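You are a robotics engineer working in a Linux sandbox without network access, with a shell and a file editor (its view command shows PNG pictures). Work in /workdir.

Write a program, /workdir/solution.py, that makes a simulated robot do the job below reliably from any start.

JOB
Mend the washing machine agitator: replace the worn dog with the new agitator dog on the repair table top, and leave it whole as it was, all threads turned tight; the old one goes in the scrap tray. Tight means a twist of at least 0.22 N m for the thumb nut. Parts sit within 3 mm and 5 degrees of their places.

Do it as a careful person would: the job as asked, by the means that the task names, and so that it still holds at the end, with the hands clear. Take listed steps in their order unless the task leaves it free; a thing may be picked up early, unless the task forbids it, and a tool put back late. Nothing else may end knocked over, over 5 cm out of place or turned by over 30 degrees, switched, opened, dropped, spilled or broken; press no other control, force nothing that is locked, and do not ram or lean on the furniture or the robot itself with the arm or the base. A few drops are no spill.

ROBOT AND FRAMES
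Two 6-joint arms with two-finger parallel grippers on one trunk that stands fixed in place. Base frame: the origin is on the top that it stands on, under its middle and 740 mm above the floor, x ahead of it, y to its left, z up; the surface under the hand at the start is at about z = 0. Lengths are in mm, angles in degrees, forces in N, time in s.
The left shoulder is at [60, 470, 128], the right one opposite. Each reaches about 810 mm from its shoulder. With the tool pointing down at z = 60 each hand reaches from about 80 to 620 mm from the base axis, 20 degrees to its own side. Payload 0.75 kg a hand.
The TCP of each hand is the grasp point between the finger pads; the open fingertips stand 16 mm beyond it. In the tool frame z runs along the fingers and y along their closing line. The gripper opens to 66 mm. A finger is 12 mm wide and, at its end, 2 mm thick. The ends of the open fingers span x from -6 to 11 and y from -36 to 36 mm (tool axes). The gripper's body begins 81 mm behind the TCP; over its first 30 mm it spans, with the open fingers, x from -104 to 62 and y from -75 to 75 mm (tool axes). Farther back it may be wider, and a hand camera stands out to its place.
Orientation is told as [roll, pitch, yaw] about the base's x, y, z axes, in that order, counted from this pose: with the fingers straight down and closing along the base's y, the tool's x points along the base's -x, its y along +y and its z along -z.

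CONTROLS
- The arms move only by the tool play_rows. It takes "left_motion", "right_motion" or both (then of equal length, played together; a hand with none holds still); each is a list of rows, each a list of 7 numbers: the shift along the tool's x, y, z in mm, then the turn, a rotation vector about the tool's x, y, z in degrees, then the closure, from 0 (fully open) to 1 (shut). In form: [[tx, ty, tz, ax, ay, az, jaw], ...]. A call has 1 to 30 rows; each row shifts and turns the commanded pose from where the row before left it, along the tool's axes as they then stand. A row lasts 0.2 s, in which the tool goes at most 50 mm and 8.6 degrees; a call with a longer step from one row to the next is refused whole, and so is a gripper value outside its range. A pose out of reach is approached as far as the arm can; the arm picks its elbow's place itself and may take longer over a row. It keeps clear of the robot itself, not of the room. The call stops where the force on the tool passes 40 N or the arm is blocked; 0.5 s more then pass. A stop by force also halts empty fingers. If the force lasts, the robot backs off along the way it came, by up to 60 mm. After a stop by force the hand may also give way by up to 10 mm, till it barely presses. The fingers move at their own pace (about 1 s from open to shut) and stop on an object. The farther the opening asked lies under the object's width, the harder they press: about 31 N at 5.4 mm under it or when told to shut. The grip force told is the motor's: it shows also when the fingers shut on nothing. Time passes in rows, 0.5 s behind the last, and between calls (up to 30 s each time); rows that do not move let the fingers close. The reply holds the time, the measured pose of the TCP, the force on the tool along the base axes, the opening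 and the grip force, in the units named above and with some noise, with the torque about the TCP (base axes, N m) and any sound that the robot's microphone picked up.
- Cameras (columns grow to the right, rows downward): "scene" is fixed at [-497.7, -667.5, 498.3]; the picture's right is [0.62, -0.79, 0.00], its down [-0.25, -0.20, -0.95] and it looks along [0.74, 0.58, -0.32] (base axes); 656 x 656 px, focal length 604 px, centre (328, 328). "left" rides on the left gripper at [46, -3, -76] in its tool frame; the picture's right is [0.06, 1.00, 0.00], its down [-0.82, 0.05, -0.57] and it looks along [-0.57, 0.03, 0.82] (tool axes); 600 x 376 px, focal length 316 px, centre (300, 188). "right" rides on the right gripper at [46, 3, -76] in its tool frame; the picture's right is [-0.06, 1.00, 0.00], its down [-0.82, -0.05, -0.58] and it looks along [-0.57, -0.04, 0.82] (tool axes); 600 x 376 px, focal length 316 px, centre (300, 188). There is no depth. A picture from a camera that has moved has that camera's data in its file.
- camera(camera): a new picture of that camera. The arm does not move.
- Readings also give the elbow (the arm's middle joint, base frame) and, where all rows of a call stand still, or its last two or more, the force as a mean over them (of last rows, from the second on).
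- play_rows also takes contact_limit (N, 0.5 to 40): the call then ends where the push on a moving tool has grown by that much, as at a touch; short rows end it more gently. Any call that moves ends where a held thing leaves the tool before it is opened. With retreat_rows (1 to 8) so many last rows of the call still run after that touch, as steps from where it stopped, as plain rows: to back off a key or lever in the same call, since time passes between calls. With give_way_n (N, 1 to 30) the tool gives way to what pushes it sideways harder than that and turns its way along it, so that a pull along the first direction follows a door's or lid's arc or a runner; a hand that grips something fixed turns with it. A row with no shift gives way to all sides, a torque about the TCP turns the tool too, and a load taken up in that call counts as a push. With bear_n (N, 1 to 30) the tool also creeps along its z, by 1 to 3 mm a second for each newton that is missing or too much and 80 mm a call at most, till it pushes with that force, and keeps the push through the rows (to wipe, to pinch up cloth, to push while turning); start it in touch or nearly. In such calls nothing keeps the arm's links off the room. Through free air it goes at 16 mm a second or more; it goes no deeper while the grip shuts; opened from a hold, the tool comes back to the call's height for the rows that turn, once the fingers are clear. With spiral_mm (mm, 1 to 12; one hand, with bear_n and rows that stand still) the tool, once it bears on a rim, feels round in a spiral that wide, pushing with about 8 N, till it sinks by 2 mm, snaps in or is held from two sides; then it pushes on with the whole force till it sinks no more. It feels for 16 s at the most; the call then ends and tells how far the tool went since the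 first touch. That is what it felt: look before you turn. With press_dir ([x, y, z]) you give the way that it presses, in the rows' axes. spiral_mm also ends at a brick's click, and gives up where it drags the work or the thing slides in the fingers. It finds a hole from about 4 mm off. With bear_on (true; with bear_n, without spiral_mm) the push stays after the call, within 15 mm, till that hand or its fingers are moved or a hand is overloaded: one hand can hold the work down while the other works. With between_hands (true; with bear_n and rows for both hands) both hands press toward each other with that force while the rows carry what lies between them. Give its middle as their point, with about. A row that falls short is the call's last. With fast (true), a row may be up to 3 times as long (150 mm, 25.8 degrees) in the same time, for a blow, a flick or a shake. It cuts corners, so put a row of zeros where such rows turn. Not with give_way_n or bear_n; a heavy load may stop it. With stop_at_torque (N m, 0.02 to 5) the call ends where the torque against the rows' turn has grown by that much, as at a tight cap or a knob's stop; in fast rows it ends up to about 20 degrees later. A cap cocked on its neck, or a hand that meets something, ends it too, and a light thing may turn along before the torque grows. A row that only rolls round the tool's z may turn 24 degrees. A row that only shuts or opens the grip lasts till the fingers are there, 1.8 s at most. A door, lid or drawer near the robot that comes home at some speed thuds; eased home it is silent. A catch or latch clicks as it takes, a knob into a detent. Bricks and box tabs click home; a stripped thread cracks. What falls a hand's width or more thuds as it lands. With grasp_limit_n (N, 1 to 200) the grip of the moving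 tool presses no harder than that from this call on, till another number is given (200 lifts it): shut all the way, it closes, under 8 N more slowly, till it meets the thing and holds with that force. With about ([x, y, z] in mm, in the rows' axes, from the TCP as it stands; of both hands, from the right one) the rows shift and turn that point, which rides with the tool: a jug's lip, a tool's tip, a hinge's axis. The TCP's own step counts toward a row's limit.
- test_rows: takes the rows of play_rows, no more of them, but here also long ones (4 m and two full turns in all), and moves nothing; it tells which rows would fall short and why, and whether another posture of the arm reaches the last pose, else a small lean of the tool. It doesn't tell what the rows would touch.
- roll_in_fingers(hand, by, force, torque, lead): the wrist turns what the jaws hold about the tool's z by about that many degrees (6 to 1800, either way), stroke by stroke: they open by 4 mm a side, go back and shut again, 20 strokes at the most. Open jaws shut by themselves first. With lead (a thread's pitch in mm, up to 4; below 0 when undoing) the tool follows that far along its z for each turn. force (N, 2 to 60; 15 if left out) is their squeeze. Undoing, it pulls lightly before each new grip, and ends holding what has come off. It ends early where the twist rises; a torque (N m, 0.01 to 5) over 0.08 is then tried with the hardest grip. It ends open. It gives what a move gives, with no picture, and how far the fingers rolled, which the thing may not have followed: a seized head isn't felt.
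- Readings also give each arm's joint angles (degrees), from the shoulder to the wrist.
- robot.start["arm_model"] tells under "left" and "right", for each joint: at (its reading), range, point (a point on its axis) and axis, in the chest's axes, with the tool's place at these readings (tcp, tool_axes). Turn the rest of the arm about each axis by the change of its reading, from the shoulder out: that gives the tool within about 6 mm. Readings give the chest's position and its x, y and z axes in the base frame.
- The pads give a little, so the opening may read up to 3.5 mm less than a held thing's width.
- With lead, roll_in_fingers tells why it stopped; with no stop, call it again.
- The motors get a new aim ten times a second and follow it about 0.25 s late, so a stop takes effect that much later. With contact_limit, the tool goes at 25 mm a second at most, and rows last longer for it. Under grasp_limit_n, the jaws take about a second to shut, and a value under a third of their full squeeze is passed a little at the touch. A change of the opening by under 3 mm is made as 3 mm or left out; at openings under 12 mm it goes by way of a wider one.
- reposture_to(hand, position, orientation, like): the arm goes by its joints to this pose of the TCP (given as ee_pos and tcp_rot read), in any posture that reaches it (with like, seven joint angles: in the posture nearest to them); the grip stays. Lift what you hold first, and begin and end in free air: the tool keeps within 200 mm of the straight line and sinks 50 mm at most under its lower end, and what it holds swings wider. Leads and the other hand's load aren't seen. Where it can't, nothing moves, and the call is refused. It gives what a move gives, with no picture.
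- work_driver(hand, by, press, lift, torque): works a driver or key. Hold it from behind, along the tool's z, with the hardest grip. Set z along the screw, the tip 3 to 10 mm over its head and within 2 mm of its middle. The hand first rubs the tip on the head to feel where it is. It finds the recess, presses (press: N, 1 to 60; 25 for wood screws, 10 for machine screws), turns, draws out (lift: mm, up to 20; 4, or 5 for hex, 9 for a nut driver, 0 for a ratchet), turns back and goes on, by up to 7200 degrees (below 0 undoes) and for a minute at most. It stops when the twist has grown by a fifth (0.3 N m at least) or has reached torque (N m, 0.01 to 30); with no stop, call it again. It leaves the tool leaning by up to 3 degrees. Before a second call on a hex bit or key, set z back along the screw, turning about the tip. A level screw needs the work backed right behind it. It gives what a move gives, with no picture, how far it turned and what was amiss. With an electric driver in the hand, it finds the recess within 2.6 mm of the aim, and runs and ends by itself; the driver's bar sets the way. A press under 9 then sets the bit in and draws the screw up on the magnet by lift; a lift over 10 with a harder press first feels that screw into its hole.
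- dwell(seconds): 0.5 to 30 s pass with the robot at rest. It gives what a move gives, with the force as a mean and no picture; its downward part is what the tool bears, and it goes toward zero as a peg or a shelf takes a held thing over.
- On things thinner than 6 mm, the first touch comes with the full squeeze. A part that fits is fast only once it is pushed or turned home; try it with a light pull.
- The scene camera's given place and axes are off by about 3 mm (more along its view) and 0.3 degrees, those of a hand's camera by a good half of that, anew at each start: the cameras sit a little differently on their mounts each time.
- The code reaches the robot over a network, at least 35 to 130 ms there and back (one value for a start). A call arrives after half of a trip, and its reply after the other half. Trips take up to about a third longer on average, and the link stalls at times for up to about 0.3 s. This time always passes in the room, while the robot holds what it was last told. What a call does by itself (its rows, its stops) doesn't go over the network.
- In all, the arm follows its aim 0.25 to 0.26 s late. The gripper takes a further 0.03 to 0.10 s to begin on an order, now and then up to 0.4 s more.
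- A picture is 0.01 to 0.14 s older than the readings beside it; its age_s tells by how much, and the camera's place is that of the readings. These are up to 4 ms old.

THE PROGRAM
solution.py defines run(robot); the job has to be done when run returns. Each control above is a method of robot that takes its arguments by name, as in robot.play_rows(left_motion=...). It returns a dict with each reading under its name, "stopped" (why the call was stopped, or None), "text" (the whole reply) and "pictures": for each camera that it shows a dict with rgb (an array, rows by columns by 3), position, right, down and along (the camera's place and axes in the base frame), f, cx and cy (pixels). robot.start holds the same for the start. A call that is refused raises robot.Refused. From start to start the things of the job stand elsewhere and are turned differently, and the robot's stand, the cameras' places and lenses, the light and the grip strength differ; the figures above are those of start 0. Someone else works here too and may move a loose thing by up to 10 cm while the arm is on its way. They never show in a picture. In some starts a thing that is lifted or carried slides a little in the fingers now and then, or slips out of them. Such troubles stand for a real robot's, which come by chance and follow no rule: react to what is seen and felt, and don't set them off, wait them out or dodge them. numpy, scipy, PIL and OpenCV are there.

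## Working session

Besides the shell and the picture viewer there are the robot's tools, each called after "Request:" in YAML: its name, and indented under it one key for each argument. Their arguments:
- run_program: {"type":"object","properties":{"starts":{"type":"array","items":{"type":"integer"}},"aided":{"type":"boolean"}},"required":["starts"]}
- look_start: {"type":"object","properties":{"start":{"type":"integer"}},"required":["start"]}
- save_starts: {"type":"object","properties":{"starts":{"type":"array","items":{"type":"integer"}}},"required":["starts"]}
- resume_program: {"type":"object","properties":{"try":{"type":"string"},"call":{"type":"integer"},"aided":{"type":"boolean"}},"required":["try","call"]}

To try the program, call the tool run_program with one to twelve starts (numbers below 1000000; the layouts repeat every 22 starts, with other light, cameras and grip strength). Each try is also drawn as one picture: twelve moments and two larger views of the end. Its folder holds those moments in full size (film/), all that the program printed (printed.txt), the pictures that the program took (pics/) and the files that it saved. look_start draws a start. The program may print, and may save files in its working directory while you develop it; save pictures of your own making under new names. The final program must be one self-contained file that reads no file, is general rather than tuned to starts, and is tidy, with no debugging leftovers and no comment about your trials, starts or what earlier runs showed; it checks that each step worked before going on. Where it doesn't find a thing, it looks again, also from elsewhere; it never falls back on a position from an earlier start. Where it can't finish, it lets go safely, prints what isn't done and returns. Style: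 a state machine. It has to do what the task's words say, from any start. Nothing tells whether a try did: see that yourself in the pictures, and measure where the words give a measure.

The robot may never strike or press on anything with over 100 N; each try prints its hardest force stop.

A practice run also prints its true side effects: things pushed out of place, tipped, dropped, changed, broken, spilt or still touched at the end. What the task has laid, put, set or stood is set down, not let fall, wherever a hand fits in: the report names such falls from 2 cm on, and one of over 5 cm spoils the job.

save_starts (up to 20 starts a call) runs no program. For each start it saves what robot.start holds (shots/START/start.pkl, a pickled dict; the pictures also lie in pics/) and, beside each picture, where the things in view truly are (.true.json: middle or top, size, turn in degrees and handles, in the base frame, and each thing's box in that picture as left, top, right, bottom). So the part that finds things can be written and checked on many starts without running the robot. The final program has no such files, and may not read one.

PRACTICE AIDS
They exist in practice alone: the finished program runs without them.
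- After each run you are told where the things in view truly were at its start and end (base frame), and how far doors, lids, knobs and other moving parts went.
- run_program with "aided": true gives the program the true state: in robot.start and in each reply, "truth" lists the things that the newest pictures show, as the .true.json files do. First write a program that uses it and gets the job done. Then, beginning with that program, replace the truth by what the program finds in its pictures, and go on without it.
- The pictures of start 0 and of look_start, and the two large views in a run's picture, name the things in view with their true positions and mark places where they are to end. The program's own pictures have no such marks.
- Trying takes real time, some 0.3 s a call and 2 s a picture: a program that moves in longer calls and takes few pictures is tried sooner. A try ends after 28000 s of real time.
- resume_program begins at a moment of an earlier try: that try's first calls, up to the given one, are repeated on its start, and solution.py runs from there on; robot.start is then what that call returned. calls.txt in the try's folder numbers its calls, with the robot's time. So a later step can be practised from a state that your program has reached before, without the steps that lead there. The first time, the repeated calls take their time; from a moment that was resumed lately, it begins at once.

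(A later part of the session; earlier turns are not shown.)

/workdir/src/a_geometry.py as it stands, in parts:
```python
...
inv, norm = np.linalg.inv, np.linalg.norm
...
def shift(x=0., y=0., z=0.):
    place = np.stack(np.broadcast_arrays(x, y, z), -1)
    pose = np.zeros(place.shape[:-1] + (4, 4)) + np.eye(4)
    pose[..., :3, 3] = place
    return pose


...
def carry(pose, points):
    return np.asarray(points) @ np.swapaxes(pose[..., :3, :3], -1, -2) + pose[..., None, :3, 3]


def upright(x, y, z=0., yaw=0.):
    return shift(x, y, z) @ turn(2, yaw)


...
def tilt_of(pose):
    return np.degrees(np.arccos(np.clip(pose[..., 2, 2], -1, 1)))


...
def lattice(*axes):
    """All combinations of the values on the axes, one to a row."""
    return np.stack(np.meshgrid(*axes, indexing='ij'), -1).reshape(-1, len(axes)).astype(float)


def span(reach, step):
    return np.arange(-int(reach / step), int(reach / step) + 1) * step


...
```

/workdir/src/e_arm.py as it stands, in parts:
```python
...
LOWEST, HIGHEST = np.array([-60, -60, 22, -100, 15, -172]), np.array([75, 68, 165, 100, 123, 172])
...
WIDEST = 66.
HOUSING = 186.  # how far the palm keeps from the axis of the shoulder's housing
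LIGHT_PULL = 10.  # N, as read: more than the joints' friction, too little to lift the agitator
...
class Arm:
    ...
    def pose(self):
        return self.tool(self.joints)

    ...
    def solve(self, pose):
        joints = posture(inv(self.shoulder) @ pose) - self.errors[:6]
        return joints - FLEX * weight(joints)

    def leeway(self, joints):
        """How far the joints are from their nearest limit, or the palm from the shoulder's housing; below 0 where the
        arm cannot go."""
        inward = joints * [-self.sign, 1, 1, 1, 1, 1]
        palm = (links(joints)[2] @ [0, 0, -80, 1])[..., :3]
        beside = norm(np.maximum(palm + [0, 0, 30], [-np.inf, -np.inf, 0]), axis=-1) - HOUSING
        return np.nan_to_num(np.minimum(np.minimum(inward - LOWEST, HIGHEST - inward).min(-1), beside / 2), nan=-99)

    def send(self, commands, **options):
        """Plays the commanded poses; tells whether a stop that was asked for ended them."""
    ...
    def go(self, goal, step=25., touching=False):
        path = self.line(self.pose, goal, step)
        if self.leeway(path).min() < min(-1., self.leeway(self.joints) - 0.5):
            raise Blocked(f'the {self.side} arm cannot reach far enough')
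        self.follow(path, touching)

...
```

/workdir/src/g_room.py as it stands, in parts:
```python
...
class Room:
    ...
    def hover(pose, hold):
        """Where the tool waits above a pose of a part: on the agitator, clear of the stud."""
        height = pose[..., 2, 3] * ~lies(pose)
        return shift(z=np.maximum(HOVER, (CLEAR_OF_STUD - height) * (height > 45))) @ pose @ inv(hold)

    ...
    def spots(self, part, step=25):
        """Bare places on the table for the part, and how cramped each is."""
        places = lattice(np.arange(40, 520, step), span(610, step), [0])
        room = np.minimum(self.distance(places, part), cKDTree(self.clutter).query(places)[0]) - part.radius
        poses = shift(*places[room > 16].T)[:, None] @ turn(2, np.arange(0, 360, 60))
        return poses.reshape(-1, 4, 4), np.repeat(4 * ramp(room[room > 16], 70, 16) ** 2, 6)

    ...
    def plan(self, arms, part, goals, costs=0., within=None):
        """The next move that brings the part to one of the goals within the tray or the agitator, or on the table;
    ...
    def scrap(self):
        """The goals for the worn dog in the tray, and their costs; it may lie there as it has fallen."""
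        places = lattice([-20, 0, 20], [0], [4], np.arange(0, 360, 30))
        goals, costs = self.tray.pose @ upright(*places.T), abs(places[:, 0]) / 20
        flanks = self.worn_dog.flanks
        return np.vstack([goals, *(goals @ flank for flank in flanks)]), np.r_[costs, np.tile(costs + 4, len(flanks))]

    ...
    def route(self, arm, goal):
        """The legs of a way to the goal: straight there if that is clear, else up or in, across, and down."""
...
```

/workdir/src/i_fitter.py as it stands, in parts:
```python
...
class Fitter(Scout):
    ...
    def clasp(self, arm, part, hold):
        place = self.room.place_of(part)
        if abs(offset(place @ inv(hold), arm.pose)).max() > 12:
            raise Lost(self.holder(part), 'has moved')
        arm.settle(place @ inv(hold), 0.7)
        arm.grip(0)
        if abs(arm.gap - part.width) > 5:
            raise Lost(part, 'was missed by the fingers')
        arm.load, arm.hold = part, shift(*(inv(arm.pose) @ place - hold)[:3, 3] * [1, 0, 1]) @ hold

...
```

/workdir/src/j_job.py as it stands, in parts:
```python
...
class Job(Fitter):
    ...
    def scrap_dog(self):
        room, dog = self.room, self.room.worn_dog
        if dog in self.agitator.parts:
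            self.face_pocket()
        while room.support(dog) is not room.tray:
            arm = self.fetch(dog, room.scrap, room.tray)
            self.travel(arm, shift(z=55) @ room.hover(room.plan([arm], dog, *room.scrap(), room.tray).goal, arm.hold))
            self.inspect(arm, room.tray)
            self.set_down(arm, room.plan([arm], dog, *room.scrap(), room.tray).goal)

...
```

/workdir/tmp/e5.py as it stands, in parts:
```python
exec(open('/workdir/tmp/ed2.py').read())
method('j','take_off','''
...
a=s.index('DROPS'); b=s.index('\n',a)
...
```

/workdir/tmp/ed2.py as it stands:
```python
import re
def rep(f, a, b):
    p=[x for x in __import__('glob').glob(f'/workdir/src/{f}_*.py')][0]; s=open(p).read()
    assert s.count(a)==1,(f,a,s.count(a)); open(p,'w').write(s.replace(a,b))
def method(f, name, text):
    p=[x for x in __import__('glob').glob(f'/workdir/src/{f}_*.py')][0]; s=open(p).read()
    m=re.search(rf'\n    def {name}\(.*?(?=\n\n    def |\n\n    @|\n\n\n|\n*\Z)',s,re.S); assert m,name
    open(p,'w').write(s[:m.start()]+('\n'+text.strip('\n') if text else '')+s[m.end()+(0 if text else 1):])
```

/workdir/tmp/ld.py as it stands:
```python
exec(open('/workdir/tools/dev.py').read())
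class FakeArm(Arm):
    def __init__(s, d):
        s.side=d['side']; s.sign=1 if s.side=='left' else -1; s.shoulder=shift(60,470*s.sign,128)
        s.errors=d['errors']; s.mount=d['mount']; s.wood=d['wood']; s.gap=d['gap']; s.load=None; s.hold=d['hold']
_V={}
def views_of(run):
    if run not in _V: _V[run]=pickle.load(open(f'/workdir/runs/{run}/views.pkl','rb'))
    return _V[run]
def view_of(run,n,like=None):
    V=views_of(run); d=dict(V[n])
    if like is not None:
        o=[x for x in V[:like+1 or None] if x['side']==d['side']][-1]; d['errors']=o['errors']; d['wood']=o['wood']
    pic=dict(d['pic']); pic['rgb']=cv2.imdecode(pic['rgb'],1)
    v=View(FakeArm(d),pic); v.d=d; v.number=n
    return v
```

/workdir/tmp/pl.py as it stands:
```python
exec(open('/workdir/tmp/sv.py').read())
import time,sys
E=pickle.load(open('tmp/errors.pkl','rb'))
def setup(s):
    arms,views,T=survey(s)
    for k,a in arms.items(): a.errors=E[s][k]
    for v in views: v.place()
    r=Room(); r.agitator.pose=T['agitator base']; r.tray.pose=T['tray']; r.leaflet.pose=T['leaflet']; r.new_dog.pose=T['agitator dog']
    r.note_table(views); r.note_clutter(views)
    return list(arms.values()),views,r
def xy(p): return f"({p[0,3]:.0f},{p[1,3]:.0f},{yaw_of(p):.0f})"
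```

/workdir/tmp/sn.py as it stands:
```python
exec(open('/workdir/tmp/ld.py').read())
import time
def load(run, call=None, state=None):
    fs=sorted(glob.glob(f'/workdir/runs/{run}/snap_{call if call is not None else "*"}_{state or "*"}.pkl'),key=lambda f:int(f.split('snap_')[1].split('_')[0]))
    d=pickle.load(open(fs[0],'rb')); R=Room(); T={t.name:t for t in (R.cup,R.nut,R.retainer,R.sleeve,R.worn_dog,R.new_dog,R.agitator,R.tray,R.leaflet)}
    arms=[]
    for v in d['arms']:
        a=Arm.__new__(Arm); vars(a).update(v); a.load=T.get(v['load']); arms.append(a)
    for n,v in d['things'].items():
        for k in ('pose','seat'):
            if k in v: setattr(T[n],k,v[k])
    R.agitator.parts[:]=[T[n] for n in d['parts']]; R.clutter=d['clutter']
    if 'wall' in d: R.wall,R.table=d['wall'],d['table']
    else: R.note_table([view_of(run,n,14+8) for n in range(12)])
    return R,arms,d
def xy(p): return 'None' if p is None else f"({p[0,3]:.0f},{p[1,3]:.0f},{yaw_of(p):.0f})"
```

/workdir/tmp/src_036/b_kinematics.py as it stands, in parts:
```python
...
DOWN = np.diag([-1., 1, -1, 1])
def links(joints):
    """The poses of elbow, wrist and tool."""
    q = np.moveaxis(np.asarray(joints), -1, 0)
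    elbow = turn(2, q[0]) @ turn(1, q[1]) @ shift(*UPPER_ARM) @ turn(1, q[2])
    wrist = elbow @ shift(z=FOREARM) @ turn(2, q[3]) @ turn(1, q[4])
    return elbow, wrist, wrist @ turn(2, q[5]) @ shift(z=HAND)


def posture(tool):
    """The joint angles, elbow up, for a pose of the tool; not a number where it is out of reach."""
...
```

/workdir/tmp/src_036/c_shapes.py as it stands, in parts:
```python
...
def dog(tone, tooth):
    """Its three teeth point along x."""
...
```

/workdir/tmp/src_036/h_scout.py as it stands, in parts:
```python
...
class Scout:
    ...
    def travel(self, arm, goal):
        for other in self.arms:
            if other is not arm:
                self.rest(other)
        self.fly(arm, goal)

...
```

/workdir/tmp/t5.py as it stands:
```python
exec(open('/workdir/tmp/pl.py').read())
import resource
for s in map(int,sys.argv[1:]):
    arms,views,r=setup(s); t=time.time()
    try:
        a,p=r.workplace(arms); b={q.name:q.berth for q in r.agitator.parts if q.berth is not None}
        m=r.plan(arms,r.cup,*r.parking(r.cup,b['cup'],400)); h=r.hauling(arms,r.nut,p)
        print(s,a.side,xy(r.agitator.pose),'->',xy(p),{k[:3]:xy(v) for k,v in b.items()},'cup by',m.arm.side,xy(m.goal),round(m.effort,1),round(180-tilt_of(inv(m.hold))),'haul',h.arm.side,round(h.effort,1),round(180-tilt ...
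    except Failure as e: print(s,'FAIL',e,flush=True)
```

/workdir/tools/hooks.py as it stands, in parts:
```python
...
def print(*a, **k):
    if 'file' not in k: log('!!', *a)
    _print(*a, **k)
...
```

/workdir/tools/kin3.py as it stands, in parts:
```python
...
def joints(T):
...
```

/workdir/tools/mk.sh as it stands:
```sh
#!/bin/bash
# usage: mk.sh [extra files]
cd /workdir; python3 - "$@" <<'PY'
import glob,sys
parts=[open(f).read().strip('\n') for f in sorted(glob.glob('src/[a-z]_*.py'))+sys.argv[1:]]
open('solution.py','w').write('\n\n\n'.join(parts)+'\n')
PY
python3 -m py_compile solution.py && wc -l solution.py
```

```bash
cd /workdir; cat > tmp/r2.py <<'EOF'
exec(open('/workdir/tmp/sn.py').read())
R,arms,d=load('037_start109',None,'DOG_OUT'); a=arms[1]; dog=R.worn_dog
R.agitator.pose=upright(203.6,-160.6,0.2,-176.7); R.agitator.parts.remove(dog); dog.pose=None
a.load=dog; a.gap=17.2; a.hold=shift(-0.79,-1,26.26)@dog.seated_holds[0]@shift(z=0); a.hold[:3,3]=[-0.79,-1,26.26]
a.joints=a.solve(upright(177.5,-163.2,221.5,-176.1)@inv(a.hold)); 
for x in arms: x.shunned=[]
print(a.joints.round(),a.leeway(a.joints),xy(R.tray.pose))
m=R.plan(arms,dog,*R.scrap(),R.tray); print(m.effort,xy(m.goal),tilt_of(m.goal))
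g=R.hover(m.goal,a.hold)
for gg in (g,shift(z=55)@g):
    print(a.solve(gg).round(),a.leeway(a.solve(gg)))
    try: print(len(R.route(a,gg)))
    except Blocked as e: print(e)
EOF
python3 tmp/r2.py
```

```text
[69. -6. 93.  5. 92. 67.] 6.112698625574154 (232,104,79)
17.918499020366838 (220,0,-120) 0.0
[71. 32. 75.  5. 72. 13.] 4.023368338681095
2
[71. 29. 69.  5. 81. 13.] 4.023368338681095
2
```

```bash
cd /workdir; cat > tmp/e.py <<'EOF'
exec(open('/workdir/tmp/ed2.py').read())
rep('j','''            self.travel(arm, shift(z=55) @ room.hover(room.plan([arm], dog, *room.scrap(), room.tray).goal, arm.hold))
''','''            above = shift(z=[55, 25, 0]) @ room.hover(room.plan([arm], dog, *room.scrap(), room.tray).goal, arm.hold)
            self.travel(arm, above[np.argmax(arm.leeway(arm.solve(above)) > 0)])
''')
rep('i','if abs(arm.gap - part.width) > 5:','if abs(arm.gap - part.width) > 3.5:')
EOF
python3 tmp/e.py; tools/mk.sh tools/hooks.py; sed -i "s/a=Arm.__new__(Arm); vars/a=Arm.__new__(Arm); a.shunned=[]; vars/" tmp/sn.py; cat > tmp/r2.py <<'EOF'
exec(open('/workdir/tmp/sn.py').read())
for run in sorted(glob.glob('runs/037_*'))+sorted(glob.glob('runs/033_*')):
    run=run[5:]
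    try: R,arms,d=load(run,None,'DOG_IN')
    except IndexError: continue
    dog=R.new_dog; out=[]
    for H in (0,186):
        HOUSING=H
        try:
            m=R.plan(arms,dog,(R.agitator.pose@dog.seat)[None],0,R.agitator); out.append(f'{m.effort:.1f} {m.arm.side} {xy(m.goal)} lean {180-tilt_of(inv(m.hold)):.0f}')
        except Blocked: out.append('BLOCKED')
    print(run,xy(dog.pose),out)
EOF
python3 tmp/r2.py;  (python3 tmp/t5.py 0 1 2 3 4 5 6 7 8 9 10 > tmp/o1.txt 2>&1 &  python3 tmp/t5.py 11 12 13 14 15 16 17 18 19 20 21 > tmp/o2.txt 2>&1; wait); cat tmp/o1.txt tmp/o2.txt | tr -d "'" | cut -c1-170
```

```text
1955 solution.py
037_start100 (239,-280,149) ['9.9 right (220,-90,120) lean 0', '9.9 right (220,-90,120) lean 0']
037_start101 (234,-420,-167) ['5.1 right (151,-256,149) lean 0', '7.9 right (151,-256,149) lean 0']
037_start102 (162,-61,-132) ['11.6 right (220,0,-120) lean 15', '11.6 right (220,0,-120) lean 15']
037_start103 (240,-401,46) ['0.8 right (228,-91,153) lean 0', '2.1 right (228,-91,153) lean 0']
037_start104 (179,-29,168) ['12.8 left (355,90,-120) lean 15', '12.8 left (355,90,-120) lean 15']
037_start106 (14,-195,31) ['33.5 right (175,45,-0) lean 47', '33.5 right (175,45,-0) lean 47']
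037_start107 (211,-342,8) ['1.1 right (208,-128,176) lean 0', '2.1 right (208,-128,176) lean 0']
037_start108 (277,-3,-2) ['1.1 left (159,256,162) lean 0', '1.1 left (159,256,162) lean 0']
037_start109 (225,-330,-165) ['3.9 right (175,-162,-175) lean 0', '3.9 right (175,-162,-175) lean 0']
037_start110 (39,-169,12) ['24.7 right (265,45,-120) lean 30', '24.7 right (265,45,-120) lean 30']
037_start111 (52,-67,-149) ['28.8 right (220,-90,180) lean 40', '28.8 right (220,-90,180) lean 40']
033_start0 (39,-170,15) ['17.8 right (310,0,-60) lean 40', '17.8 right (310,0,-60) lean 40']
033_start1 (54,-68,-150) ['29.3 right (220,-90,180) lean 40', '29.3 right (220,-90,180) lean 40']
033_start14 (161,-61,-133) ['11.4 right (220,0,-120) lean 15', '11.4 right (220,0,-120) lean 15']
033_start15 (240,-401,47) ['1.0 right (207,-121,155) lean 0', '2.4 right (207,-121,155) lean 0']
033_start18 (14,-194,46) ['27.2 right (355,-585,-0) lean 40', '27.2 right (355,-585,-0) lean 40']
033_start19 (210,-341,7) ['2.5 right (210,-155,175) lean 0', '3.5 right (210,-155,175) lean 0']
033_start2 (230,-479,89) ['5.7 right (153,-262,180) lean 0', '28.3 right (265,45,120) lean 40']
033_start20 (281,-3,-3) ['1.1 left (171,254,163) lean 0', '1.1 left (171,254,163) lean 0']
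033_start34 (239,-281,148) ['9.8 right (220,-90,120) lean 0', '9.8 right (220,-90,120) lean 0']
033_start35 (232,-415,-166) ['4.5 right (138,-253,152) lean 0', '7.3 right (138,-253,152) lean 0']
033_start4 (283,-449,84) ['1.2 right (171,-204,142) lean 0', '1.2 right (171,-204,142) lean 0']
033_start43 (227,-329,-165) ['3.8 right (183,-156,-178) lean 0', '3.8 right (183,-156,-178) lean 0']
0 right (199,-99,-104) -> (259,-179,-104) {sle: (290,-425,-120), ret: (265,-600,180), nut: (390,-600,180), cup: (390,-25,-60)} cup by right (390,-25,-60) 1.9 0 haul right
1 left (142,231,-90) -> (202,221,-90) {sle: (440,250,-60), ret: (440,425,-60), nut: (390,550,-0), cup: (515,575,60)} cup by left (515,575,60) 1.7 15 haul left 0.7 10 15s 
2 right (86,-255,-90) -> (176,-255,-90) {sle: (415,-200,-120), ret: (290,-50,-120), nut: (215,-600,180), cup: (440,-50,60)} cup by right (440,-50,180) 2.6 15 haul right 1
3 left (103,222,-113) -> (203,212,-113) {sle: (440,250,-60), ret: (390,425,-60), nut: (290,375,-60), cup: (415,550,-120)} cup by left (415,550,-120) 2.6 15 haul left 1.3 
4 right (131,-230,-128) -> (181,-250,-128) {sle: (465,-200,180), ret: (240,-600,120), nut: (340,-100,-120), cup: (265,0,-120)} cup by right (265,0,-120) 1.8 15 haul right
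5 right (107,-213,-58) -> (207,-203,-58) {sle: (440,-250,-60), ret: (240,-600,180), nut: (290,-350,180), cup: (365,-100,60)} cup by right (365,-100,180) 2.3 15 haul right
6 left (249,17,-87) -> (229,107,-87) {sle: (290,450,-0), ret: (465,400,-60), nut: (215,300,-60), cup: (390,600,60)} cup by left (390,600,60) 1.6 15 haul left 0.4 0 16s 43
7 left (203,244,-55) -> (203,244,-55) {sle: (440,300,-0), ret: (440,500,-0), nut: (365,600,-0), cup: (515,600,60)} cup by left (515,600,60) 0.6 0 haul left 0.0 0 38s 491
8 left (166,186,-106) -> (186,246,-106) {sle: (290,600,-0), ret: (515,325,-120), nut: (490,500,-60), cup: (440,600,-0)} cup by left (440,600,-0) 1.1 0 haul left 0.7 10 16
9 right (197,-115,-95) -> (227,-75,-95) {sle: (240,-600,180), ret: (465,-75,-120), nut: (265,-250,-120), cup: (265,-450,-120)} cup by right (265,-450,180) 1.3 0 haul righ
10 left (204,224,-54) -> (204,224,-54) {sle: (415,350,-0), ret: (465,525,-0), nut: (265,400,120), cup: (390,600,-0)} cup by left (390,600,-0) 0.9 0 haul left 0.0 0 23s 52
11 left (77,231,-143) -> (197,231,-143) {sle: (440,250,-120), ret: (415,425,-120), nut: (390,550,-60), cup: (515,550,60)} cup by left (515,550,-0) 3.2 30 haul left 1.6 30
12 left (195,7,-106) -> (235,97,-106) {sle: (490,275,-120), ret: (290,475,-60), nut: (190,275,-60), cup: (440,425,-0)} cup by left (440,425,-0) 2.5 15 haul left 1.4 20 17
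13 right (131,-220,-118) -> (171,-260,-118) {sle: (215,-600,120), ret: (415,-75,-120), nut: (290,-125,180), cup: (390,75,180)} cup by right (390,75,180) 3.3 30 haul right
14 left (91,212,-125) -> (221,242,-125) {sle: (415,400,-60), ret: (440,225,-120), nut: (365,575,-60), cup: (365,100,-120)} cup by left (365,100,-60) 3.2 30 haul left 1.6 
15 right (216,-103,-117) -> (256,-103,-117) {sle: (490,-175,-60), ret: (190,-300,-120), nut: (215,-600,120), cup: (415,-25,-120)} cup by right (415,-25,-120) 1.0 0 haul r
16 left (150,235,-68) -> (220,255,-68) {sle: (465,250,-60), ret: (440,425,-60), nut: (440,575,-0), cup: (365,125,-0)} cup by left (365,125,-0) 1.0 0 haul left 0.6 10 20s 
17 left (83,201,-91) -> (223,241,-91) {sle: (465,250,-60), ret: (390,425,-60), nut: (365,550,-0), cup: (490,550,60)} cup by left (490,550,60) 3.3 30 haul left 1.7 30 12s 
18 right (211,-142,-57) -> (211,-202,-57) {sle: (290,-425,-120), ret: (240,-600,180), nut: (365,-600,180), cup: (440,-100,-120)} cup by right (440,-100,-60) 0.4 0 haul ri
19 right (194,-45,-94) -> (234,-155,-94) {sle: (240,-600,180), ret: (265,-425,-120), nut: (315,-325,-120), cup: (390,-25,180)} cup by right (390,-25,180) 2.4 15 haul righ
20 left (152,211,-109) -> (172,261,-109) {sle: (415,350,-60), ret: (465,525,-60), nut: (340,600,-0), cup: (515,425,120)} cup by left (515,425,-120) 1.6 0 haul left 0.7 10
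21 right (36,-238,-86) -> (206,-178,-86) {sle: (240,-600,180), ret: (440,-50,-120), nut: (265,-425,180), cup: (315,-25,180)} cup by right (315,-25,180) 4.7 30 haul right 
```

```bash
cd /workdir; cat > tmp/b3.py <<'EOF'
__name__='x'; exec(open('/workdir/tmp/b2.py').read())
from scipy.optimize import differential_evolution
def G(v,tl=tl):
    x1,x2,y,z,top=v
    return norm(carry(tl,lattice([x1,x2],[-y,y],[z]))-[0,0,top],axis=-1).min(-1)
def lost(v):
    g=G(v); return (1/(1+np.exp(np.clip((g[~bad]-g[bad].max())/3,-40,40)))).sum()
dogs=np.array([shift(-60,470,-128)@upright(*p)@DOWN for p in ((230,-479,27,-91),(234,-420,27,12.7),(240,-401,27,-134),(165,-597,22,60),(165,-600,20,30))])
for seed in range(4):
    r=differential_evolution(lost,[(-110,0),(0,70),(10,90),(-140,-30),(-130,50)],seed=seed,maxiter=80,popsize=14,tol=1e-3)
    g=G(r.x); print(r.x.round(),g[bad].max().round(1),(g[~bad]<g[bad].max()).sum(),'vert',(g[~bad&(lean<1)]<g[bad].max()).sum(),G(r.x,dogs).round(),np.sort(g[bad])[-8:].round())
print(posture(dogs).round())
EOF
python3 tmp/b3.py; grep -A12 'STATE DOG_IN' runs/033_start2/out.txt | grep -A2 'approach new' | cut -c1-150
```

```text
[-43.  12.  35. -55. -85.] 151.0 83 vert 58 [141. 175. 145. 126. 135.] [149. 150. 151. 151. 151. 151. 151. 151.]
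[-43.  11.  34. -56. -85.] 151.5 81 vert 56 [142. 175. 146. 126. 136.] [150. 151. 151. 151. 151. 151. 151. 151.]
[-44.  13.  35. -55. -86.] 150.6 82 vert 57 [141. 174. 145. 125. 135.] [149. 150. 151. 151. 151. 151. 151. 151.]
[-43.  12.  34. -56. -85.] 151.4 81 vert 56 [142. 175. 146. 126. 136.] [150. 151. 151. 151. 151. 151. 151. 151.]
[[  -3.  -21.  153.    0.   47.   88.]
 [  16.  -18.  151.    0.   47.    3.]
 [  21.  -16.  149.    0.   47.  155.]
 [ -50.  -21.  155.    0.   46. -110.]
 [ -51.  -20.  155.    0.   45.  -81.]]
[365 t557 r1006]  approach new dog 
[366 t558 r1007]   grip 32.0 -> 32.0 (153.5,-264.7,243.8|0.9,0.3)
[368 t565 r1013]   fly right (230.2,-478.7,59.3|-91.0,0.0) -> miss [ 1.69 -0.75 -0.08] q [ -3. -26. 150.   2.  55.  90.]
```

```bash
cd /workdir; cat > tmp/e.py <<'EOF'
exec(open('/workdir/tmp/ed2.py').read())
method('e','leeway','''
    def leeway(self, joints):
        """How far the joints are from their nearest limit, or the palm from the shoulder's housing; below 0 where the
        arm cannot go. A leaning hand needs more room."""
        inward, tool = joints * [-self.sign, 1, 1, 1, 1, 1], links(joints)[2]
        palm = np.maximum((tool @ [0, 0, -80, 1])[..., :3] + [0, 0, 30], [-np.inf, -np.inf, 0])
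        beside = (norm(palm, axis=-1) - HOUSING - 35 * norm(tool[..., :2, 2], axis=-1)) / 3
        return np.nan_to_num(np.minimum(np.minimum(inward - LOWEST, HIGHEST - inward).min(-1), beside), nan=-99)
''')
rep('e','HOUSING = 186.','HOUSING = 162.')
rep('g','''        places = lattice(np.arange(40, 520, step), span(610, step), [0])
''','''        places = lattice(np.arange(40, 520, step), span(610, step), [0])
        places = places[norm(abs(places) - [60, 470, 0], axis=1) > HOUSING + 33]
''')
EOF
python3 tmp/e.py; tools/mk.sh tools/hooks.py; sed -i 's/for H in (0,186)/for H in (0,162)/' tmp/r2.py; python3 tmp/r2.py | grep -E 'start(2|101|103|35|107) ';  (python3 tmp/t5.py 0 1 2 3 4 5 6 7 8 9 10 > tmp/o1.txt 2>&1 &  python3 tmp/t5.py 11 12 13 14 15 16 17 18 19 20 21 > tmp/o2.txt 2>&1; wait); cat tmp/o1.txt tmp/o2.txt | tr -d "'" | sed -E 's/,-?[0-9]+\)/)/g' | cut -c1-170
```

```text
1956 solution.py
037_start101 (234,-420,-167) ['5.1 right (151,-256,149) lean 0', '5.7 right (151,-256,149) lean 0']
037_start103 (240,-401,46) ['0.8 right (228,-91,153) lean 0', '0.9 right (228,-91,153) lean 0']
037_start107 (211,-342,8) ['1.1 right (208,-128,176) lean 0', '1.2 right (208,-128,176) lean 0']
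033_start2 (230,-479,89) ['5.7 right (153,-262,180) lean 0', '7.4 right (153,-262,180) lean 0']
033_start35 (232,-415,-166) ['4.5 right (138,-253,152) lean 0', '5.2 right (138,-253,152) lean 0']
0 right (199,-99) -> (259,-179) {sle: (290,-425), ret: (265,-600), nut: (390,-600), cup: (390,-25)} cup by right (390,-25) 1.9 0 haul right 0.8 10 20s 331
1 left (142,231) -> (202,221) {sle: (440,250), ret: (440,425), nut: (390,550), cup: (515,575)} cup by left (515,575) 1.7 15 haul left 0.7 10 15s 439
2 right (86,-255) -> (176,-255) {sle: (415,-200), ret: (290,-50), nut: (215,-600), cup: (440,-50)} cup by right (440,-50) 2.6 15 haul right 1.3 20 8s 439
3 left (103,222) -> (203,212) {sle: (440,250), ret: (390,425), nut: (290,375), cup: (415,550)} cup by left (415,550) 2.6 15 haul left 1.3 20 13s 439
4 right (131,-230) -> (181,-250) {sle: (465,-200), ret: (215,-600), nut: (340,-100), cup: (265,0)} cup by right (265,0) 1.8 15 haul right 0.9 10 14s 439
5 right (107,-213) -> (207,-203) {sle: (440,-250), ret: (215,-600), nut: (290,-350), cup: (365,-100)} cup by right (365,-100) 2.3 15 haul right 1.3 20 14s 439
6 left (249,17) -> (229,107) {sle: (290,450), ret: (465,400), nut: (215,300), cup: (390,600)} cup by left (390,600) 1.6 15 haul left 0.4 0 16s 439
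7 left (203,244) -> (203,244) {sle: (440,300), ret: (440,500), nut: (365,600), cup: (515,600)} cup by left (515,600) 0.6 0 haul left 0.0 0 35s 487
8 left (166,186) -> (186,246) {sle: (290,600), ret: (515,325), nut: (490,500), cup: (440,600)} cup by left (440,600) 1.1 0 haul left 0.7 10 16s 487
9 right (197,-115) -> (207,-185) {sle: (240,-600), ret: (465,-75), nut: (265,-425), cup: (365,-50)} cup by right (365,-50) 1.7 0 haul right 0.8 10 16s 487
10 left (204,224) -> (204,224) {sle: (415,350), ret: (465,525), nut: (265,400), cup: (390,600)} cup by left (390,600) 0.9 0 haul left 0.0 0 23s 522
11 left (77,231) -> (207,191) {sle: (440,250), ret: (415,425), nut: (315,350), cup: (390,575)} cup by left (390,575) 3.2 30 haul left 1.6 30 10s 306
12 left (195,7) -> (235,97) {sle: (490,275), ret: (290,475), nut: (165,300), cup: (440,425)} cup by left (440,425) 2.5 15 haul left 1.4 20 16s 428
13 right (131,-220) -> (171,-260) {sle: (215,-600), ret: (415,-75), nut: (290,-125), cup: (390,75)} cup by right (390,75) 3.3 30 haul right 1.1 10 4s 428
14 left (91,212) -> (201,212) {sle: (415,325), ret: (415,500), nut: (315,600), cup: (390,150)} cup by left (390,150) 3.2 30 haul left 1.6 30 13s 428
15 right (216,-103) -> (256,-103) {sle: (490,-175), ret: (190,-300), nut: (215,-600), cup: (415,-25)} cup by right (415,-25) 1.0 0 haul right 0.5 0 16s 428
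16 left (150,235) -> (220,255) {sle: (465,250), ret: (440,425), nut: (440,575), cup: (365,125)} cup by left (365,125) 1.0 0 haul left 0.6 10 19s 428
17 left (83,201) -> (223,241) {sle: (465,250), ret: (390,425), nut: (365,550), cup: (490,550)} cup by left (490,550) 3.3 30 haul left 1.7 30 12s 428
18 right (211,-142) -> (211,-202) {sle: (290,-425), ret: (240,-600), nut: (365,-600), cup: (440,-100)} cup by right (440,-100) 0.4 0 haul right 0.3 0 18s 428
19 right (194,-45) -> (234,-155) {sle: (240,-600), ret: (265,-425), nut: (315,-325), cup: (390,-25)} cup by right (390,-25) 2.4 15 haul right 1.3 20 17s 461
20 left (152,211) -> (172,261) {sle: (415,350), ret: (465,525), nut: (340,600), cup: (515,425)} cup by left (515,425) 1.6 0 haul left 0.7 10 12s 461
21 right (36,-238) -> (206,-178) {sle: (240,-600), ret: (440,-50), nut: (265,-425), cup: (315,-25)} cup by right (315,-25) 4.7 30 haul right 2.6 40 5s 461
```

Request:
run_program:
  starts: [103,105,112,113,114,115,116,117,118,119,120,121]
  aided: true

```text
start 103: the program ran to its end; ended at 1161 s after 802 calls; force stops 0; side effects: none; picture: runs/045_start103/film.png
truly, at the start (base frame, mm): agitator base middle [216.0, -103.0, 105.0], turned -117.0 degrees; thrust ring middle [216.0, -103.0, 57.0], turned -117.0 degrees; agitator dog middle [240.0, -401.0, 11.0], turned 45.0 degrees; auger sleeve middle [216.0, -103.0, 108.0], turned -117.0 degrees; retainer plate middle [216.0, -103.0, 166.0], turned -117.0 degrees; softener cup middle [216.0, -103.0, 198.0], turned -117.0 degrees; scrap top [166.0, 227.0, 4.0], turned -113.0 degrees; leaflet middle [390.0, -487.0, 133.0], turned -95.0 degrees; washer parts box middle [530.0, 420.0, 40.0], turned -78.0 degrees; scrap tray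 middle [166.0, 227.0, 11.0], turned -113.0 degrees
truly, at the end (base frame, mm): agitator base middle [218.0, -102.0, 105.0], turned -117.0 degrees; thrust ring middle [218.0, -102.0, 57.0], turned -117.0 degrees; auger sleeve middle [218.0, -103.0, 108.0], turned -118.0 degrees; retainer plate middle [218.0, -102.0, 166.0], turned -118.0 degrees; softener cup middle [218.0, -102.0, 198.0], turned -118.0 degrees; worn dog middle [166.0, 228.0, 15.0], turned -82.0 degrees; scrap top [166.0, 227.0, 4.0], turned -113.0 degrees; leaflet middle [390.0, -487.0, 133.0], turned -95.0 degrees; scrap tray middle [166.0, 227.0, 11.0], turned -113.0 degrees
While trying to press on the cup: the cup stops the open fingers.
The agitator is mended.

start 105: the program ran to its end; ended at 1141 s after 775 calls; force stops 0; side effects: none; picture: runs/045_start105/film.png
truly, at the start (base frame, mm): agitator base middle [83.0, 201.0, 105.0], turned -91.0 degrees; thrust ring middle [83.0, 201.0, 57.0], turned -91.0 degrees; agitator dog middle [178.0, -128.0, 11.0], turned 33.0 degrees; auger sleeve middle [83.0, 201.0, 108.0], turned -91.0 degrees; retainer plate middle [83.0, 201.0, 166.0], turned -91.0 degrees; softener cup middle [83.0, 201.0, 198.0], turned -91.0 degrees; scrap top [226.0, 537.0, 4.0], turned -78.0 degrees; scrap tray middle [226.0, 537.0, 11.0], turned -78.0 degrees; leaflet middle [416.0, -114.0, 133.0], turned -75.0 degrees
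truly, at the end (base frame, mm): agitator base middle [82.0, 200.0, 105.0], turned -91.0 degrees; thrust ring middle [82.0, 200.0, 57.0], turned -92.0 degrees; auger sleeve middle [82.0, 199.0, 108.0], turned -92.0 degrees; retainer plate middle [82.0, 200.0, 166.0], turned -93.0 degrees; softener cup middle [82.0, 200.0, 198.0], turned -90.0 degrees; worn dog middle [221.0, 533.0, 15.0], turned -138.0 degrees; scrap top [226.0, 537.0, 4.0], turned -78.0 degrees; scrap tray middle [226.0, 537.0, 11.0], turned -78.0 degrees
While trying to press on the cup: the cup is not where it was.
The agitator is mended.

start 112: the program ran to its end; ended at 1042 s after 730 calls; force stops 0; side effects: none; picture: runs/045_start112/film.png
truly, at the start (base frame, mm): agitator base middle [86.0, -255.0, 105.0], turned -90.0 degrees; thrust ring middle [86.0, -255.0, 57.0], turned -90.0 degrees; agitator dog middle [237.0, -472.0, 11.0], turned 92.0 degrees; auger sleeve middle [86.0, -255.0, 108.0], turned -90.0 degrees; retainer plate middle [86.0, -255.0, 166.0], turned -90.0 degrees; softener cup middle [86.0, -255.0, 198.0], turned -90.0 degrees; scrap top [129.0, 3.0, 4.0], turned -93.0 degrees; leaflet middle [395.0, -541.0, 133.0], turned -80.0 degrees; washer parts box middle [480.0, 320.0, 40.0], turned -78.0 degrees
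truly, at the end (base frame, mm): agitator base middle [88.0, -258.0, 105.0], turned -88.0 degrees; thrust ring middle [87.0, -257.0, 57.0], turned -89.0 degrees; auger sleeve middle [87.0, -258.0, 108.0], turned -90.0 degrees; retainer plate middle [88.0, -258.0, 166.0], turned -89.0 degrees; softener cup middle [88.0, -258.0, 198.0], turned -87.0 degrees; worn dog middle [127.0, 1.0, 15.0], turned -63.0 degrees; scrap top [129.0, 3.0, 4.0], turned -93.0 degrees; leaflet middle [395.0, -541.0, 133.0], turned -80.0 degrees
The agitator is mended.

start 113: the program ran to its end; ended at 1095 s after 754 calls; force stops 0; side effects: none; picture: runs/045_start113/film.png
truly, at the start (base frame, mm): agitator base middle [103.0, 222.0, 105.0], turned -113.0 degrees; thrust ring middle [103.0, 222.0, 57.0], turned -113.0 degrees; agitator dog middle [271.0, -76.0, 11.0], turned -169.0 degrees; auger sleeve middle [103.0, 222.0, 108.0], turned -113.0 degrees; retainer plate middle [103.0, 222.0, 166.0], turned -113.0 degrees; softener cup middle [103.0, 222.0, 198.0], turned -113.0 degrees; scrap top [260.0, 537.0, 4.0], turned -111.0 degrees; leaflet middle [420.0, -197.0, 133.0], turned -97.0 degrees; scrap tray middle [260.0, 537.0, 11.0], turned -111.0 degrees
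truly, at the end (base frame, mm): agitator base middle [103.0, 223.0, 105.0], turned -117.0 degrees; thrust ring middle [104.0, 223.0, 57.0], turned -118.0 degrees; auger sleeve middle [103.0, 223.0, 108.0], turned -107.0 degrees; retainer plate middle [103.0, 223.0, 166.0], turned -112.0 degrees; softener cup middle [103.0, 223.0, 198.0], turned -99.0 degrees; worn dog middle [258.0, 536.0, 15.0], turned -170.0 degrees; scrap top [260.0, 537.0, 4.0], turned -111.0 degrees; scrap tray middle [260.0, 537.0, 11.0], turned -111.0 degrees; leaflet middle [420.0, -197.0, 133.0], turned -97.0 degrees
The agitator is mended.

start 114: the program ran to its end; ended at 1106 s after 758 calls; force stops 0; side effects: none; picture: runs/045_start114/film.png
truly, at the start (base frame, mm): agitator base middle [131.0, -230.0, 105.0], turned -128.0 degrees; thrust ring middle [131.0, -230.0, 57.0], turned -128.0 degrees; agitator dog middle [276.0, -449.0, 11.0], turned 84.0 degrees; auger sleeve middle [131.0, -230.0, 108.0], turned -128.0 degrees; retainer plate middle [131.0, -230.0, 166.0], turned -128.0 degrees; softener cup middle [131.0, -230.0, 198.0], turned -128.0 degrees; scrap top [146.0, 127.0, 4.0], turned -123.0 degrees; leaflet middle [441.0, -528.0, 133.0], turned -92.0 degrees; washer parts box middle [530.0, 320.0, 40.0], turned -78.0 degrees
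truly, at the end (base frame, mm): agitator base middle [131.0, -230.0, 105.0], turned -128.0 degrees; thrust ring middle [131.0, -230.0, 57.0], turned -128.0 degrees; auger sleeve middle [130.0, -230.0, 108.0], turned -129.0 degrees; retainer plate middle [131.0, -230.0, 165.0], turned -134.0 degrees; softener cup middle [131.0, -230.0, 198.0], turned -128.0 degrees; worn dog middle [146.0, 125.0, 15.0], turned 27.0 degrees; scrap top [146.0, 127.0, 4.0], turned -123.0 degrees; leaflet middle [441.0, -528.0, 133.0], turned -92.0 degrees
The agitator is mended.

start 115: the program ran to its end; ended at 1127 s after 750 calls; force stops 0; side effects: none; picture: runs/045_start115/film.png
truly, at the start (base frame, mm): agitator base middle [107.0, -213.0, 105.0], turned -58.0 degrees; thrust ring middle [107.0, -213.0, 57.0], turned -58.0 degrees; agitator dog middle [270.0, -486.0, 11.0], turned -122.0 degrees; auger sleeve middle [107.0, -213.0, 108.0], turned -58.0 degrees; retainer plate middle [107.0, -213.0, 166.0], turned -58.0 degrees; softener cup middle [107.0, -213.0, 198.0], turned -58.0 degrees; scrap top [204.0, 95.0, 4.0], turned -87.0 degrees; leaflet middle [440.0, -599.0, 133.0], turned -90.0 degrees; washer parts box middle [530.0, 320.0, 40.0], turned -78.0 degrees
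truly, at the end (base frame, mm): agitator base middle [107.0, -213.0, 105.0], turned -57.0 degrees; thrust ring middle [107.0, -213.0, 57.0], turned -57.0 degrees; auger sleeve middle [107.0, -212.0, 108.0], turned -57.0 degrees; retainer plate middle [107.0, -213.0, 165.0], turned -58.0 degrees; softener cup middle [107.0, -213.0, 198.0], turned -57.0 degrees; worn dog middle [203.0, 94.0, 15.0], turned -87.0 degrees; scrap top [204.0, 95.0, 4.0], turned -87.0 degrees; leaflet middle [440.0, -599.0, 133.0], turned -90.0 degrees; washer parts box middle [530.0, 320.0, 40.0], turned -78.0 degrees
The agitator is mended.

start 116: the program ran to its end; ended at 1144 s after 805 calls; force stops 0; side effects: none; picture: runs/045_start116/film.png
truly, at the start (base frame, mm): agitator base middle [249.0, 17.0, 105.0], turned -87.0 degrees; thrust ring middle [249.0, 17.0, 57.0], turned -87.0 degrees; agitator dog middle [158.0, -273.0, 11.0], turned 50.0 degrees; auger sleeve middle [249.0, 17.0, 108.0], turned -87.0 degrees; retainer plate middle [249.0, 17.0, 166.0], turned -87.0 degrees; softener cup middle [249.0, 17.0, 198.0], turned -87.0 degrees; scrap top [371.0, 261.0, 4.0], turned -129.0 degrees; scrap tray middle [371.0, 261.0, 11.0], turned -129.0 degrees; leaflet middle [409.0, -355.0, 133.0], turned -90.0 degrees
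truly, at the end (base frame, mm): agitator base middle [252.0, 16.0, 105.0], turned -88.0 degrees; thrust ring middle [252.0, 16.0, 58.0], turned -88.0 degrees; auger sleeve middle [252.0, 16.0, 108.0], turned -80.0 degrees; retainer plate middle [253.0, 16.0, 166.0], turned -88.0 degrees; softener cup middle [252.0, 16.0, 198.0], turned -83.0 degrees; worn dog middle [377.0, 260.0, 15.0], turned 141.0 degrees; scrap top [371.0, 261.0, 4.0], turned -129.0 degrees; leaflet middle [409.0, -355.0, 133.0], turned -90.0 degrees; scrap tray middle [371.0, 261.0, 11.0], turned -129.0 degrees
While trying to screw the nut tight: the nut is not on its seat.
While trying to screw the nut tight: the nut is not on its seat.
The agitator is mended.

start 117: the program ran to its end; ended at 1043 s after 702 calls; force stops 0; side effects: none; picture: runs/045_start117/film.png
truly, at the start (base frame, mm): agitator base middle [203.0, 244.0, 105.0], turned -55.0 degrees; thrust ring middle [203.0, 244.0, 57.0], turned -55.0 degrees; agitator dog middle [212.0, -98.0, 11.0], turned 154.0 degrees; auger sleeve middle [203.0, 244.0, 108.0], turned -55.0 degrees; retainer plate middle [203.0, 244.0, 166.0], turned -55.0 degrees; softener cup middle [203.0, 244.0, 198.0], turned -55.0 degrees; scrap top [270.0, 486.0, 4.0], turned -80.0 degrees; scrap tray middle [270.0, 486.0, 11.0], turned -80.0 degrees; leaflet middle [429.0, -154.0, 133.0], turned -98.0 degrees; washer parts box middle [530.0, 720.0, 40.0], turned -78.0 degrees
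truly, at the end (base frame, mm): agitator base middle [203.0, 244.0, 105.0], turned -56.0 degrees; thrust ring middle [203.0, 244.0, 57.0], turned -56.0 degrees; auger sleeve middle [203.0, 245.0, 108.0], turned -55.0 degrees; retainer plate middle [203.0, 244.0, 166.0], turned -56.0 degrees; softener cup middle [203.0, 244.0, 198.0], turned -54.0 degrees; worn dog middle [269.0, 486.0, 15.0], turned -170.0 degrees; scrap top [270.0, 486.0, 4.0], turned -80.0 degrees; scrap tray middle [270.0, 486.0, 11.0], turned -80.0 degrees
While trying to put on the sleeve: the sleeve is not where it was.
The agitator is mended.

start 118: the program ran to its end; ended at 1051 s after 746 calls; force stops 0; side effects: none; picture: runs/045_start118/film.png
truly, at the start (base frame, mm): agitator base middle [166.0, 186.0, 105.0], turned -106.0 degrees; thrust ring middle [166.0, 186.0, 57.0], turned -106.0 degrees; agitator dog middle [140.0, 11.0, 11.0], turned 71.0 degrees; auger sleeve middle [166.0, 186.0, 108.0], turned -106.0 degrees; retainer plate middle [166.0, 186.0, 166.0], turned -106.0 degrees; softener cup middle [166.0, 186.0, 198.0], turned -106.0 degrees; scrap top [364.0, 425.0, 4.0], turned -63.0 degrees; scrap tray middle [364.0, 425.0, 11.0], turned -63.0 degrees
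truly, at the end (base frame, mm): agitator base middle [169.0, 187.0, 105.0], turned -106.0 degrees; thrust ring middle [169.0, 186.0, 57.0], turned -106.0 degrees; auger sleeve middle [169.0, 186.0, 108.0], turned -106.0 degrees; retainer plate middle [169.0, 187.0, 166.0], turned -106.0 degrees; softener cup middle [169.0, 187.0, 198.0], turned -105.0 degrees; worn dog middle [361.0, 425.0, 15.0], turned 177.0 degrees; scrap top [364.0, 425.0, 4.0], turned -63.0 degrees; scrap tray middle [364.0, 425.0, 11.0], turned -63.0 degrees
The agitator is mended.

start 119: the program ran to its end; ended at 1152 s after 789 calls; force stops 0; side effects: none; picture: runs/045_start119/film.png
truly, at the start (base frame, mm): agitator base middle [197.0, -115.0, 105.0], turned -95.0 degrees; thrust ring middle [197.0, -115.0, 57.0], turned -95.0 degrees; agitator dog middle [200.0, -362.0, 11.0], turned -146.0 degrees; auger sleeve middle [197.0, -115.0, 108.0], turned -95.0 degrees; retainer plate middle [197.0, -115.0, 166.0], turned -95.0 degrees; softener cup middle [197.0, -115.0, 198.0], turned -95.0 degrees; scrap top [212.0, 225.0, 4.0], turned -107.0 degrees; leaflet middle [443.0, -407.0, 133.0], turned -87.0 degrees; washer parts box middle [530.0, 420.0, 40.0], turned -78.0 degrees; scrap tray middle [212.0, 225.0, 11.0], turned -107.0 degrees
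truly, at the end (base frame, mm): agitator base middle [199.0, -115.0, 105.0], turned -95.0 degrees; thrust ring middle [198.0, -115.0, 58.0], turned -96.0 degrees; auger sleeve middle [199.0, -114.0, 108.0], turned -96.0 degrees; retainer plate middle [199.0, -115.0, 166.0], turned -96.0 degrees; softener cup middle [199.0, -115.0, 198.0], turned -96.0 degrees; worn dog middle [210.0, 225.0, 15.0], turned -138.0 degrees; scrap top [212.0, 225.0, 4.0], turned -107.0 degrees; leaflet middle [443.0, -407.0, 133.0], turned -87.0 degrees; scrap tray middle [212.0, 225.0, 11.0], turned -107.0 degrees
The agitator is mended.

start 120: the program ran to its end; ended at 1121 s after 746 calls; force stops 0; side effects: none; picture: runs/045_start120/film.png
truly, at the start (base frame, mm): agitator base middle [204.0, 224.0, 105.0], turned -54.0 degrees; thrust ring middle [204.0, 224.0, 57.0], turned -54.0 degrees; agitator dog middle [171.0, -53.0, 11.0], turned -124.0 degrees; auger sleeve middle [204.0, 224.0, 108.0], turned -54.0 degrees; retainer plate middle [204.0, 224.0, 166.0], turned -54.0 degrees; softener cup middle [204.0, 224.0, 198.0], turned -54.0 degrees; scrap top [279.0, 531.0, 4.0], turned -90.0 degrees; scrap tray middle [279.0, 531.0, 11.0], turned -90.0 degrees
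truly, at the end (base frame, mm): agitator base middle [204.0, 226.0, 105.0], turned -55.0 degrees; thrust ring middle [204.0, 226.0, 57.0], turned -55.0 degrees; auger sleeve middle [204.0, 226.0, 108.0], turned -54.0 degrees; retainer plate middle [204.0, 226.0, 166.0], turned -50.0 degrees; softener cup middle [204.0, 226.0, 198.0], turned -53.0 degrees; worn dog middle [274.0, 531.0, 15.0], turned 179.0 degrees; scrap top [279.0, 531.0, 4.0], turned -90.0 degrees; scrap tray middle [279.0, 531.0, 11.0], turned -90.0 degrees
The agitator is mended.

start 121: the program ran to its end; ended at 1014 s after 701 calls; force stops 0; side effects: none; picture: runs/045_start121/film.png
truly, at the start (base frame, mm): agitator base middle [77.0, 231.0, 105.0], turned -143.0 degrees; thrust ring middle [77.0, 231.0, 57.0], turned -143.0 degrees; agitator dog middle [217.0, -67.0, 11.0], turned 102.0 degrees; auger sleeve middle [77.0, 231.0, 108.0], turned -143.0 degrees; retainer plate middle [77.0, 231.0, 166.0], turned -143.0 degrees; softener cup middle [77.0, 231.0, 198.0], turned -143.0 degrees; scrap top [239.0, 477.0, 4.0], turned -87.0 degrees; scrap tray middle [239.0, 477.0, 11.0], turned -87.0 degrees; leaflet middle [472.0, -136.0, 133.0], turned -73.0 degrees
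truly, at the end (base frame, mm): agitator base middle [77.0, 231.0, 105.0], turned -141.0 degrees; thrust ring middle [77.0, 231.0, 57.0], turned -142.0 degrees; auger sleeve middle [77.0, 231.0, 108.0], turned -144.0 degrees; retainer plate middle [77.0, 231.0, 166.0], turned -142.0 degrees; softener cup middle [77.0, 231.0, 198.0], turned -142.0 degrees; worn dog middle [237.0, 479.0, 15.0], turned 154.0 degrees; scrap top [239.0, 477.0, 4.0], turned -87.0 degrees; scrap tray middle [239.0, 477.0, 11.0], turned -87.0 degrees
The agitator is mended.
```

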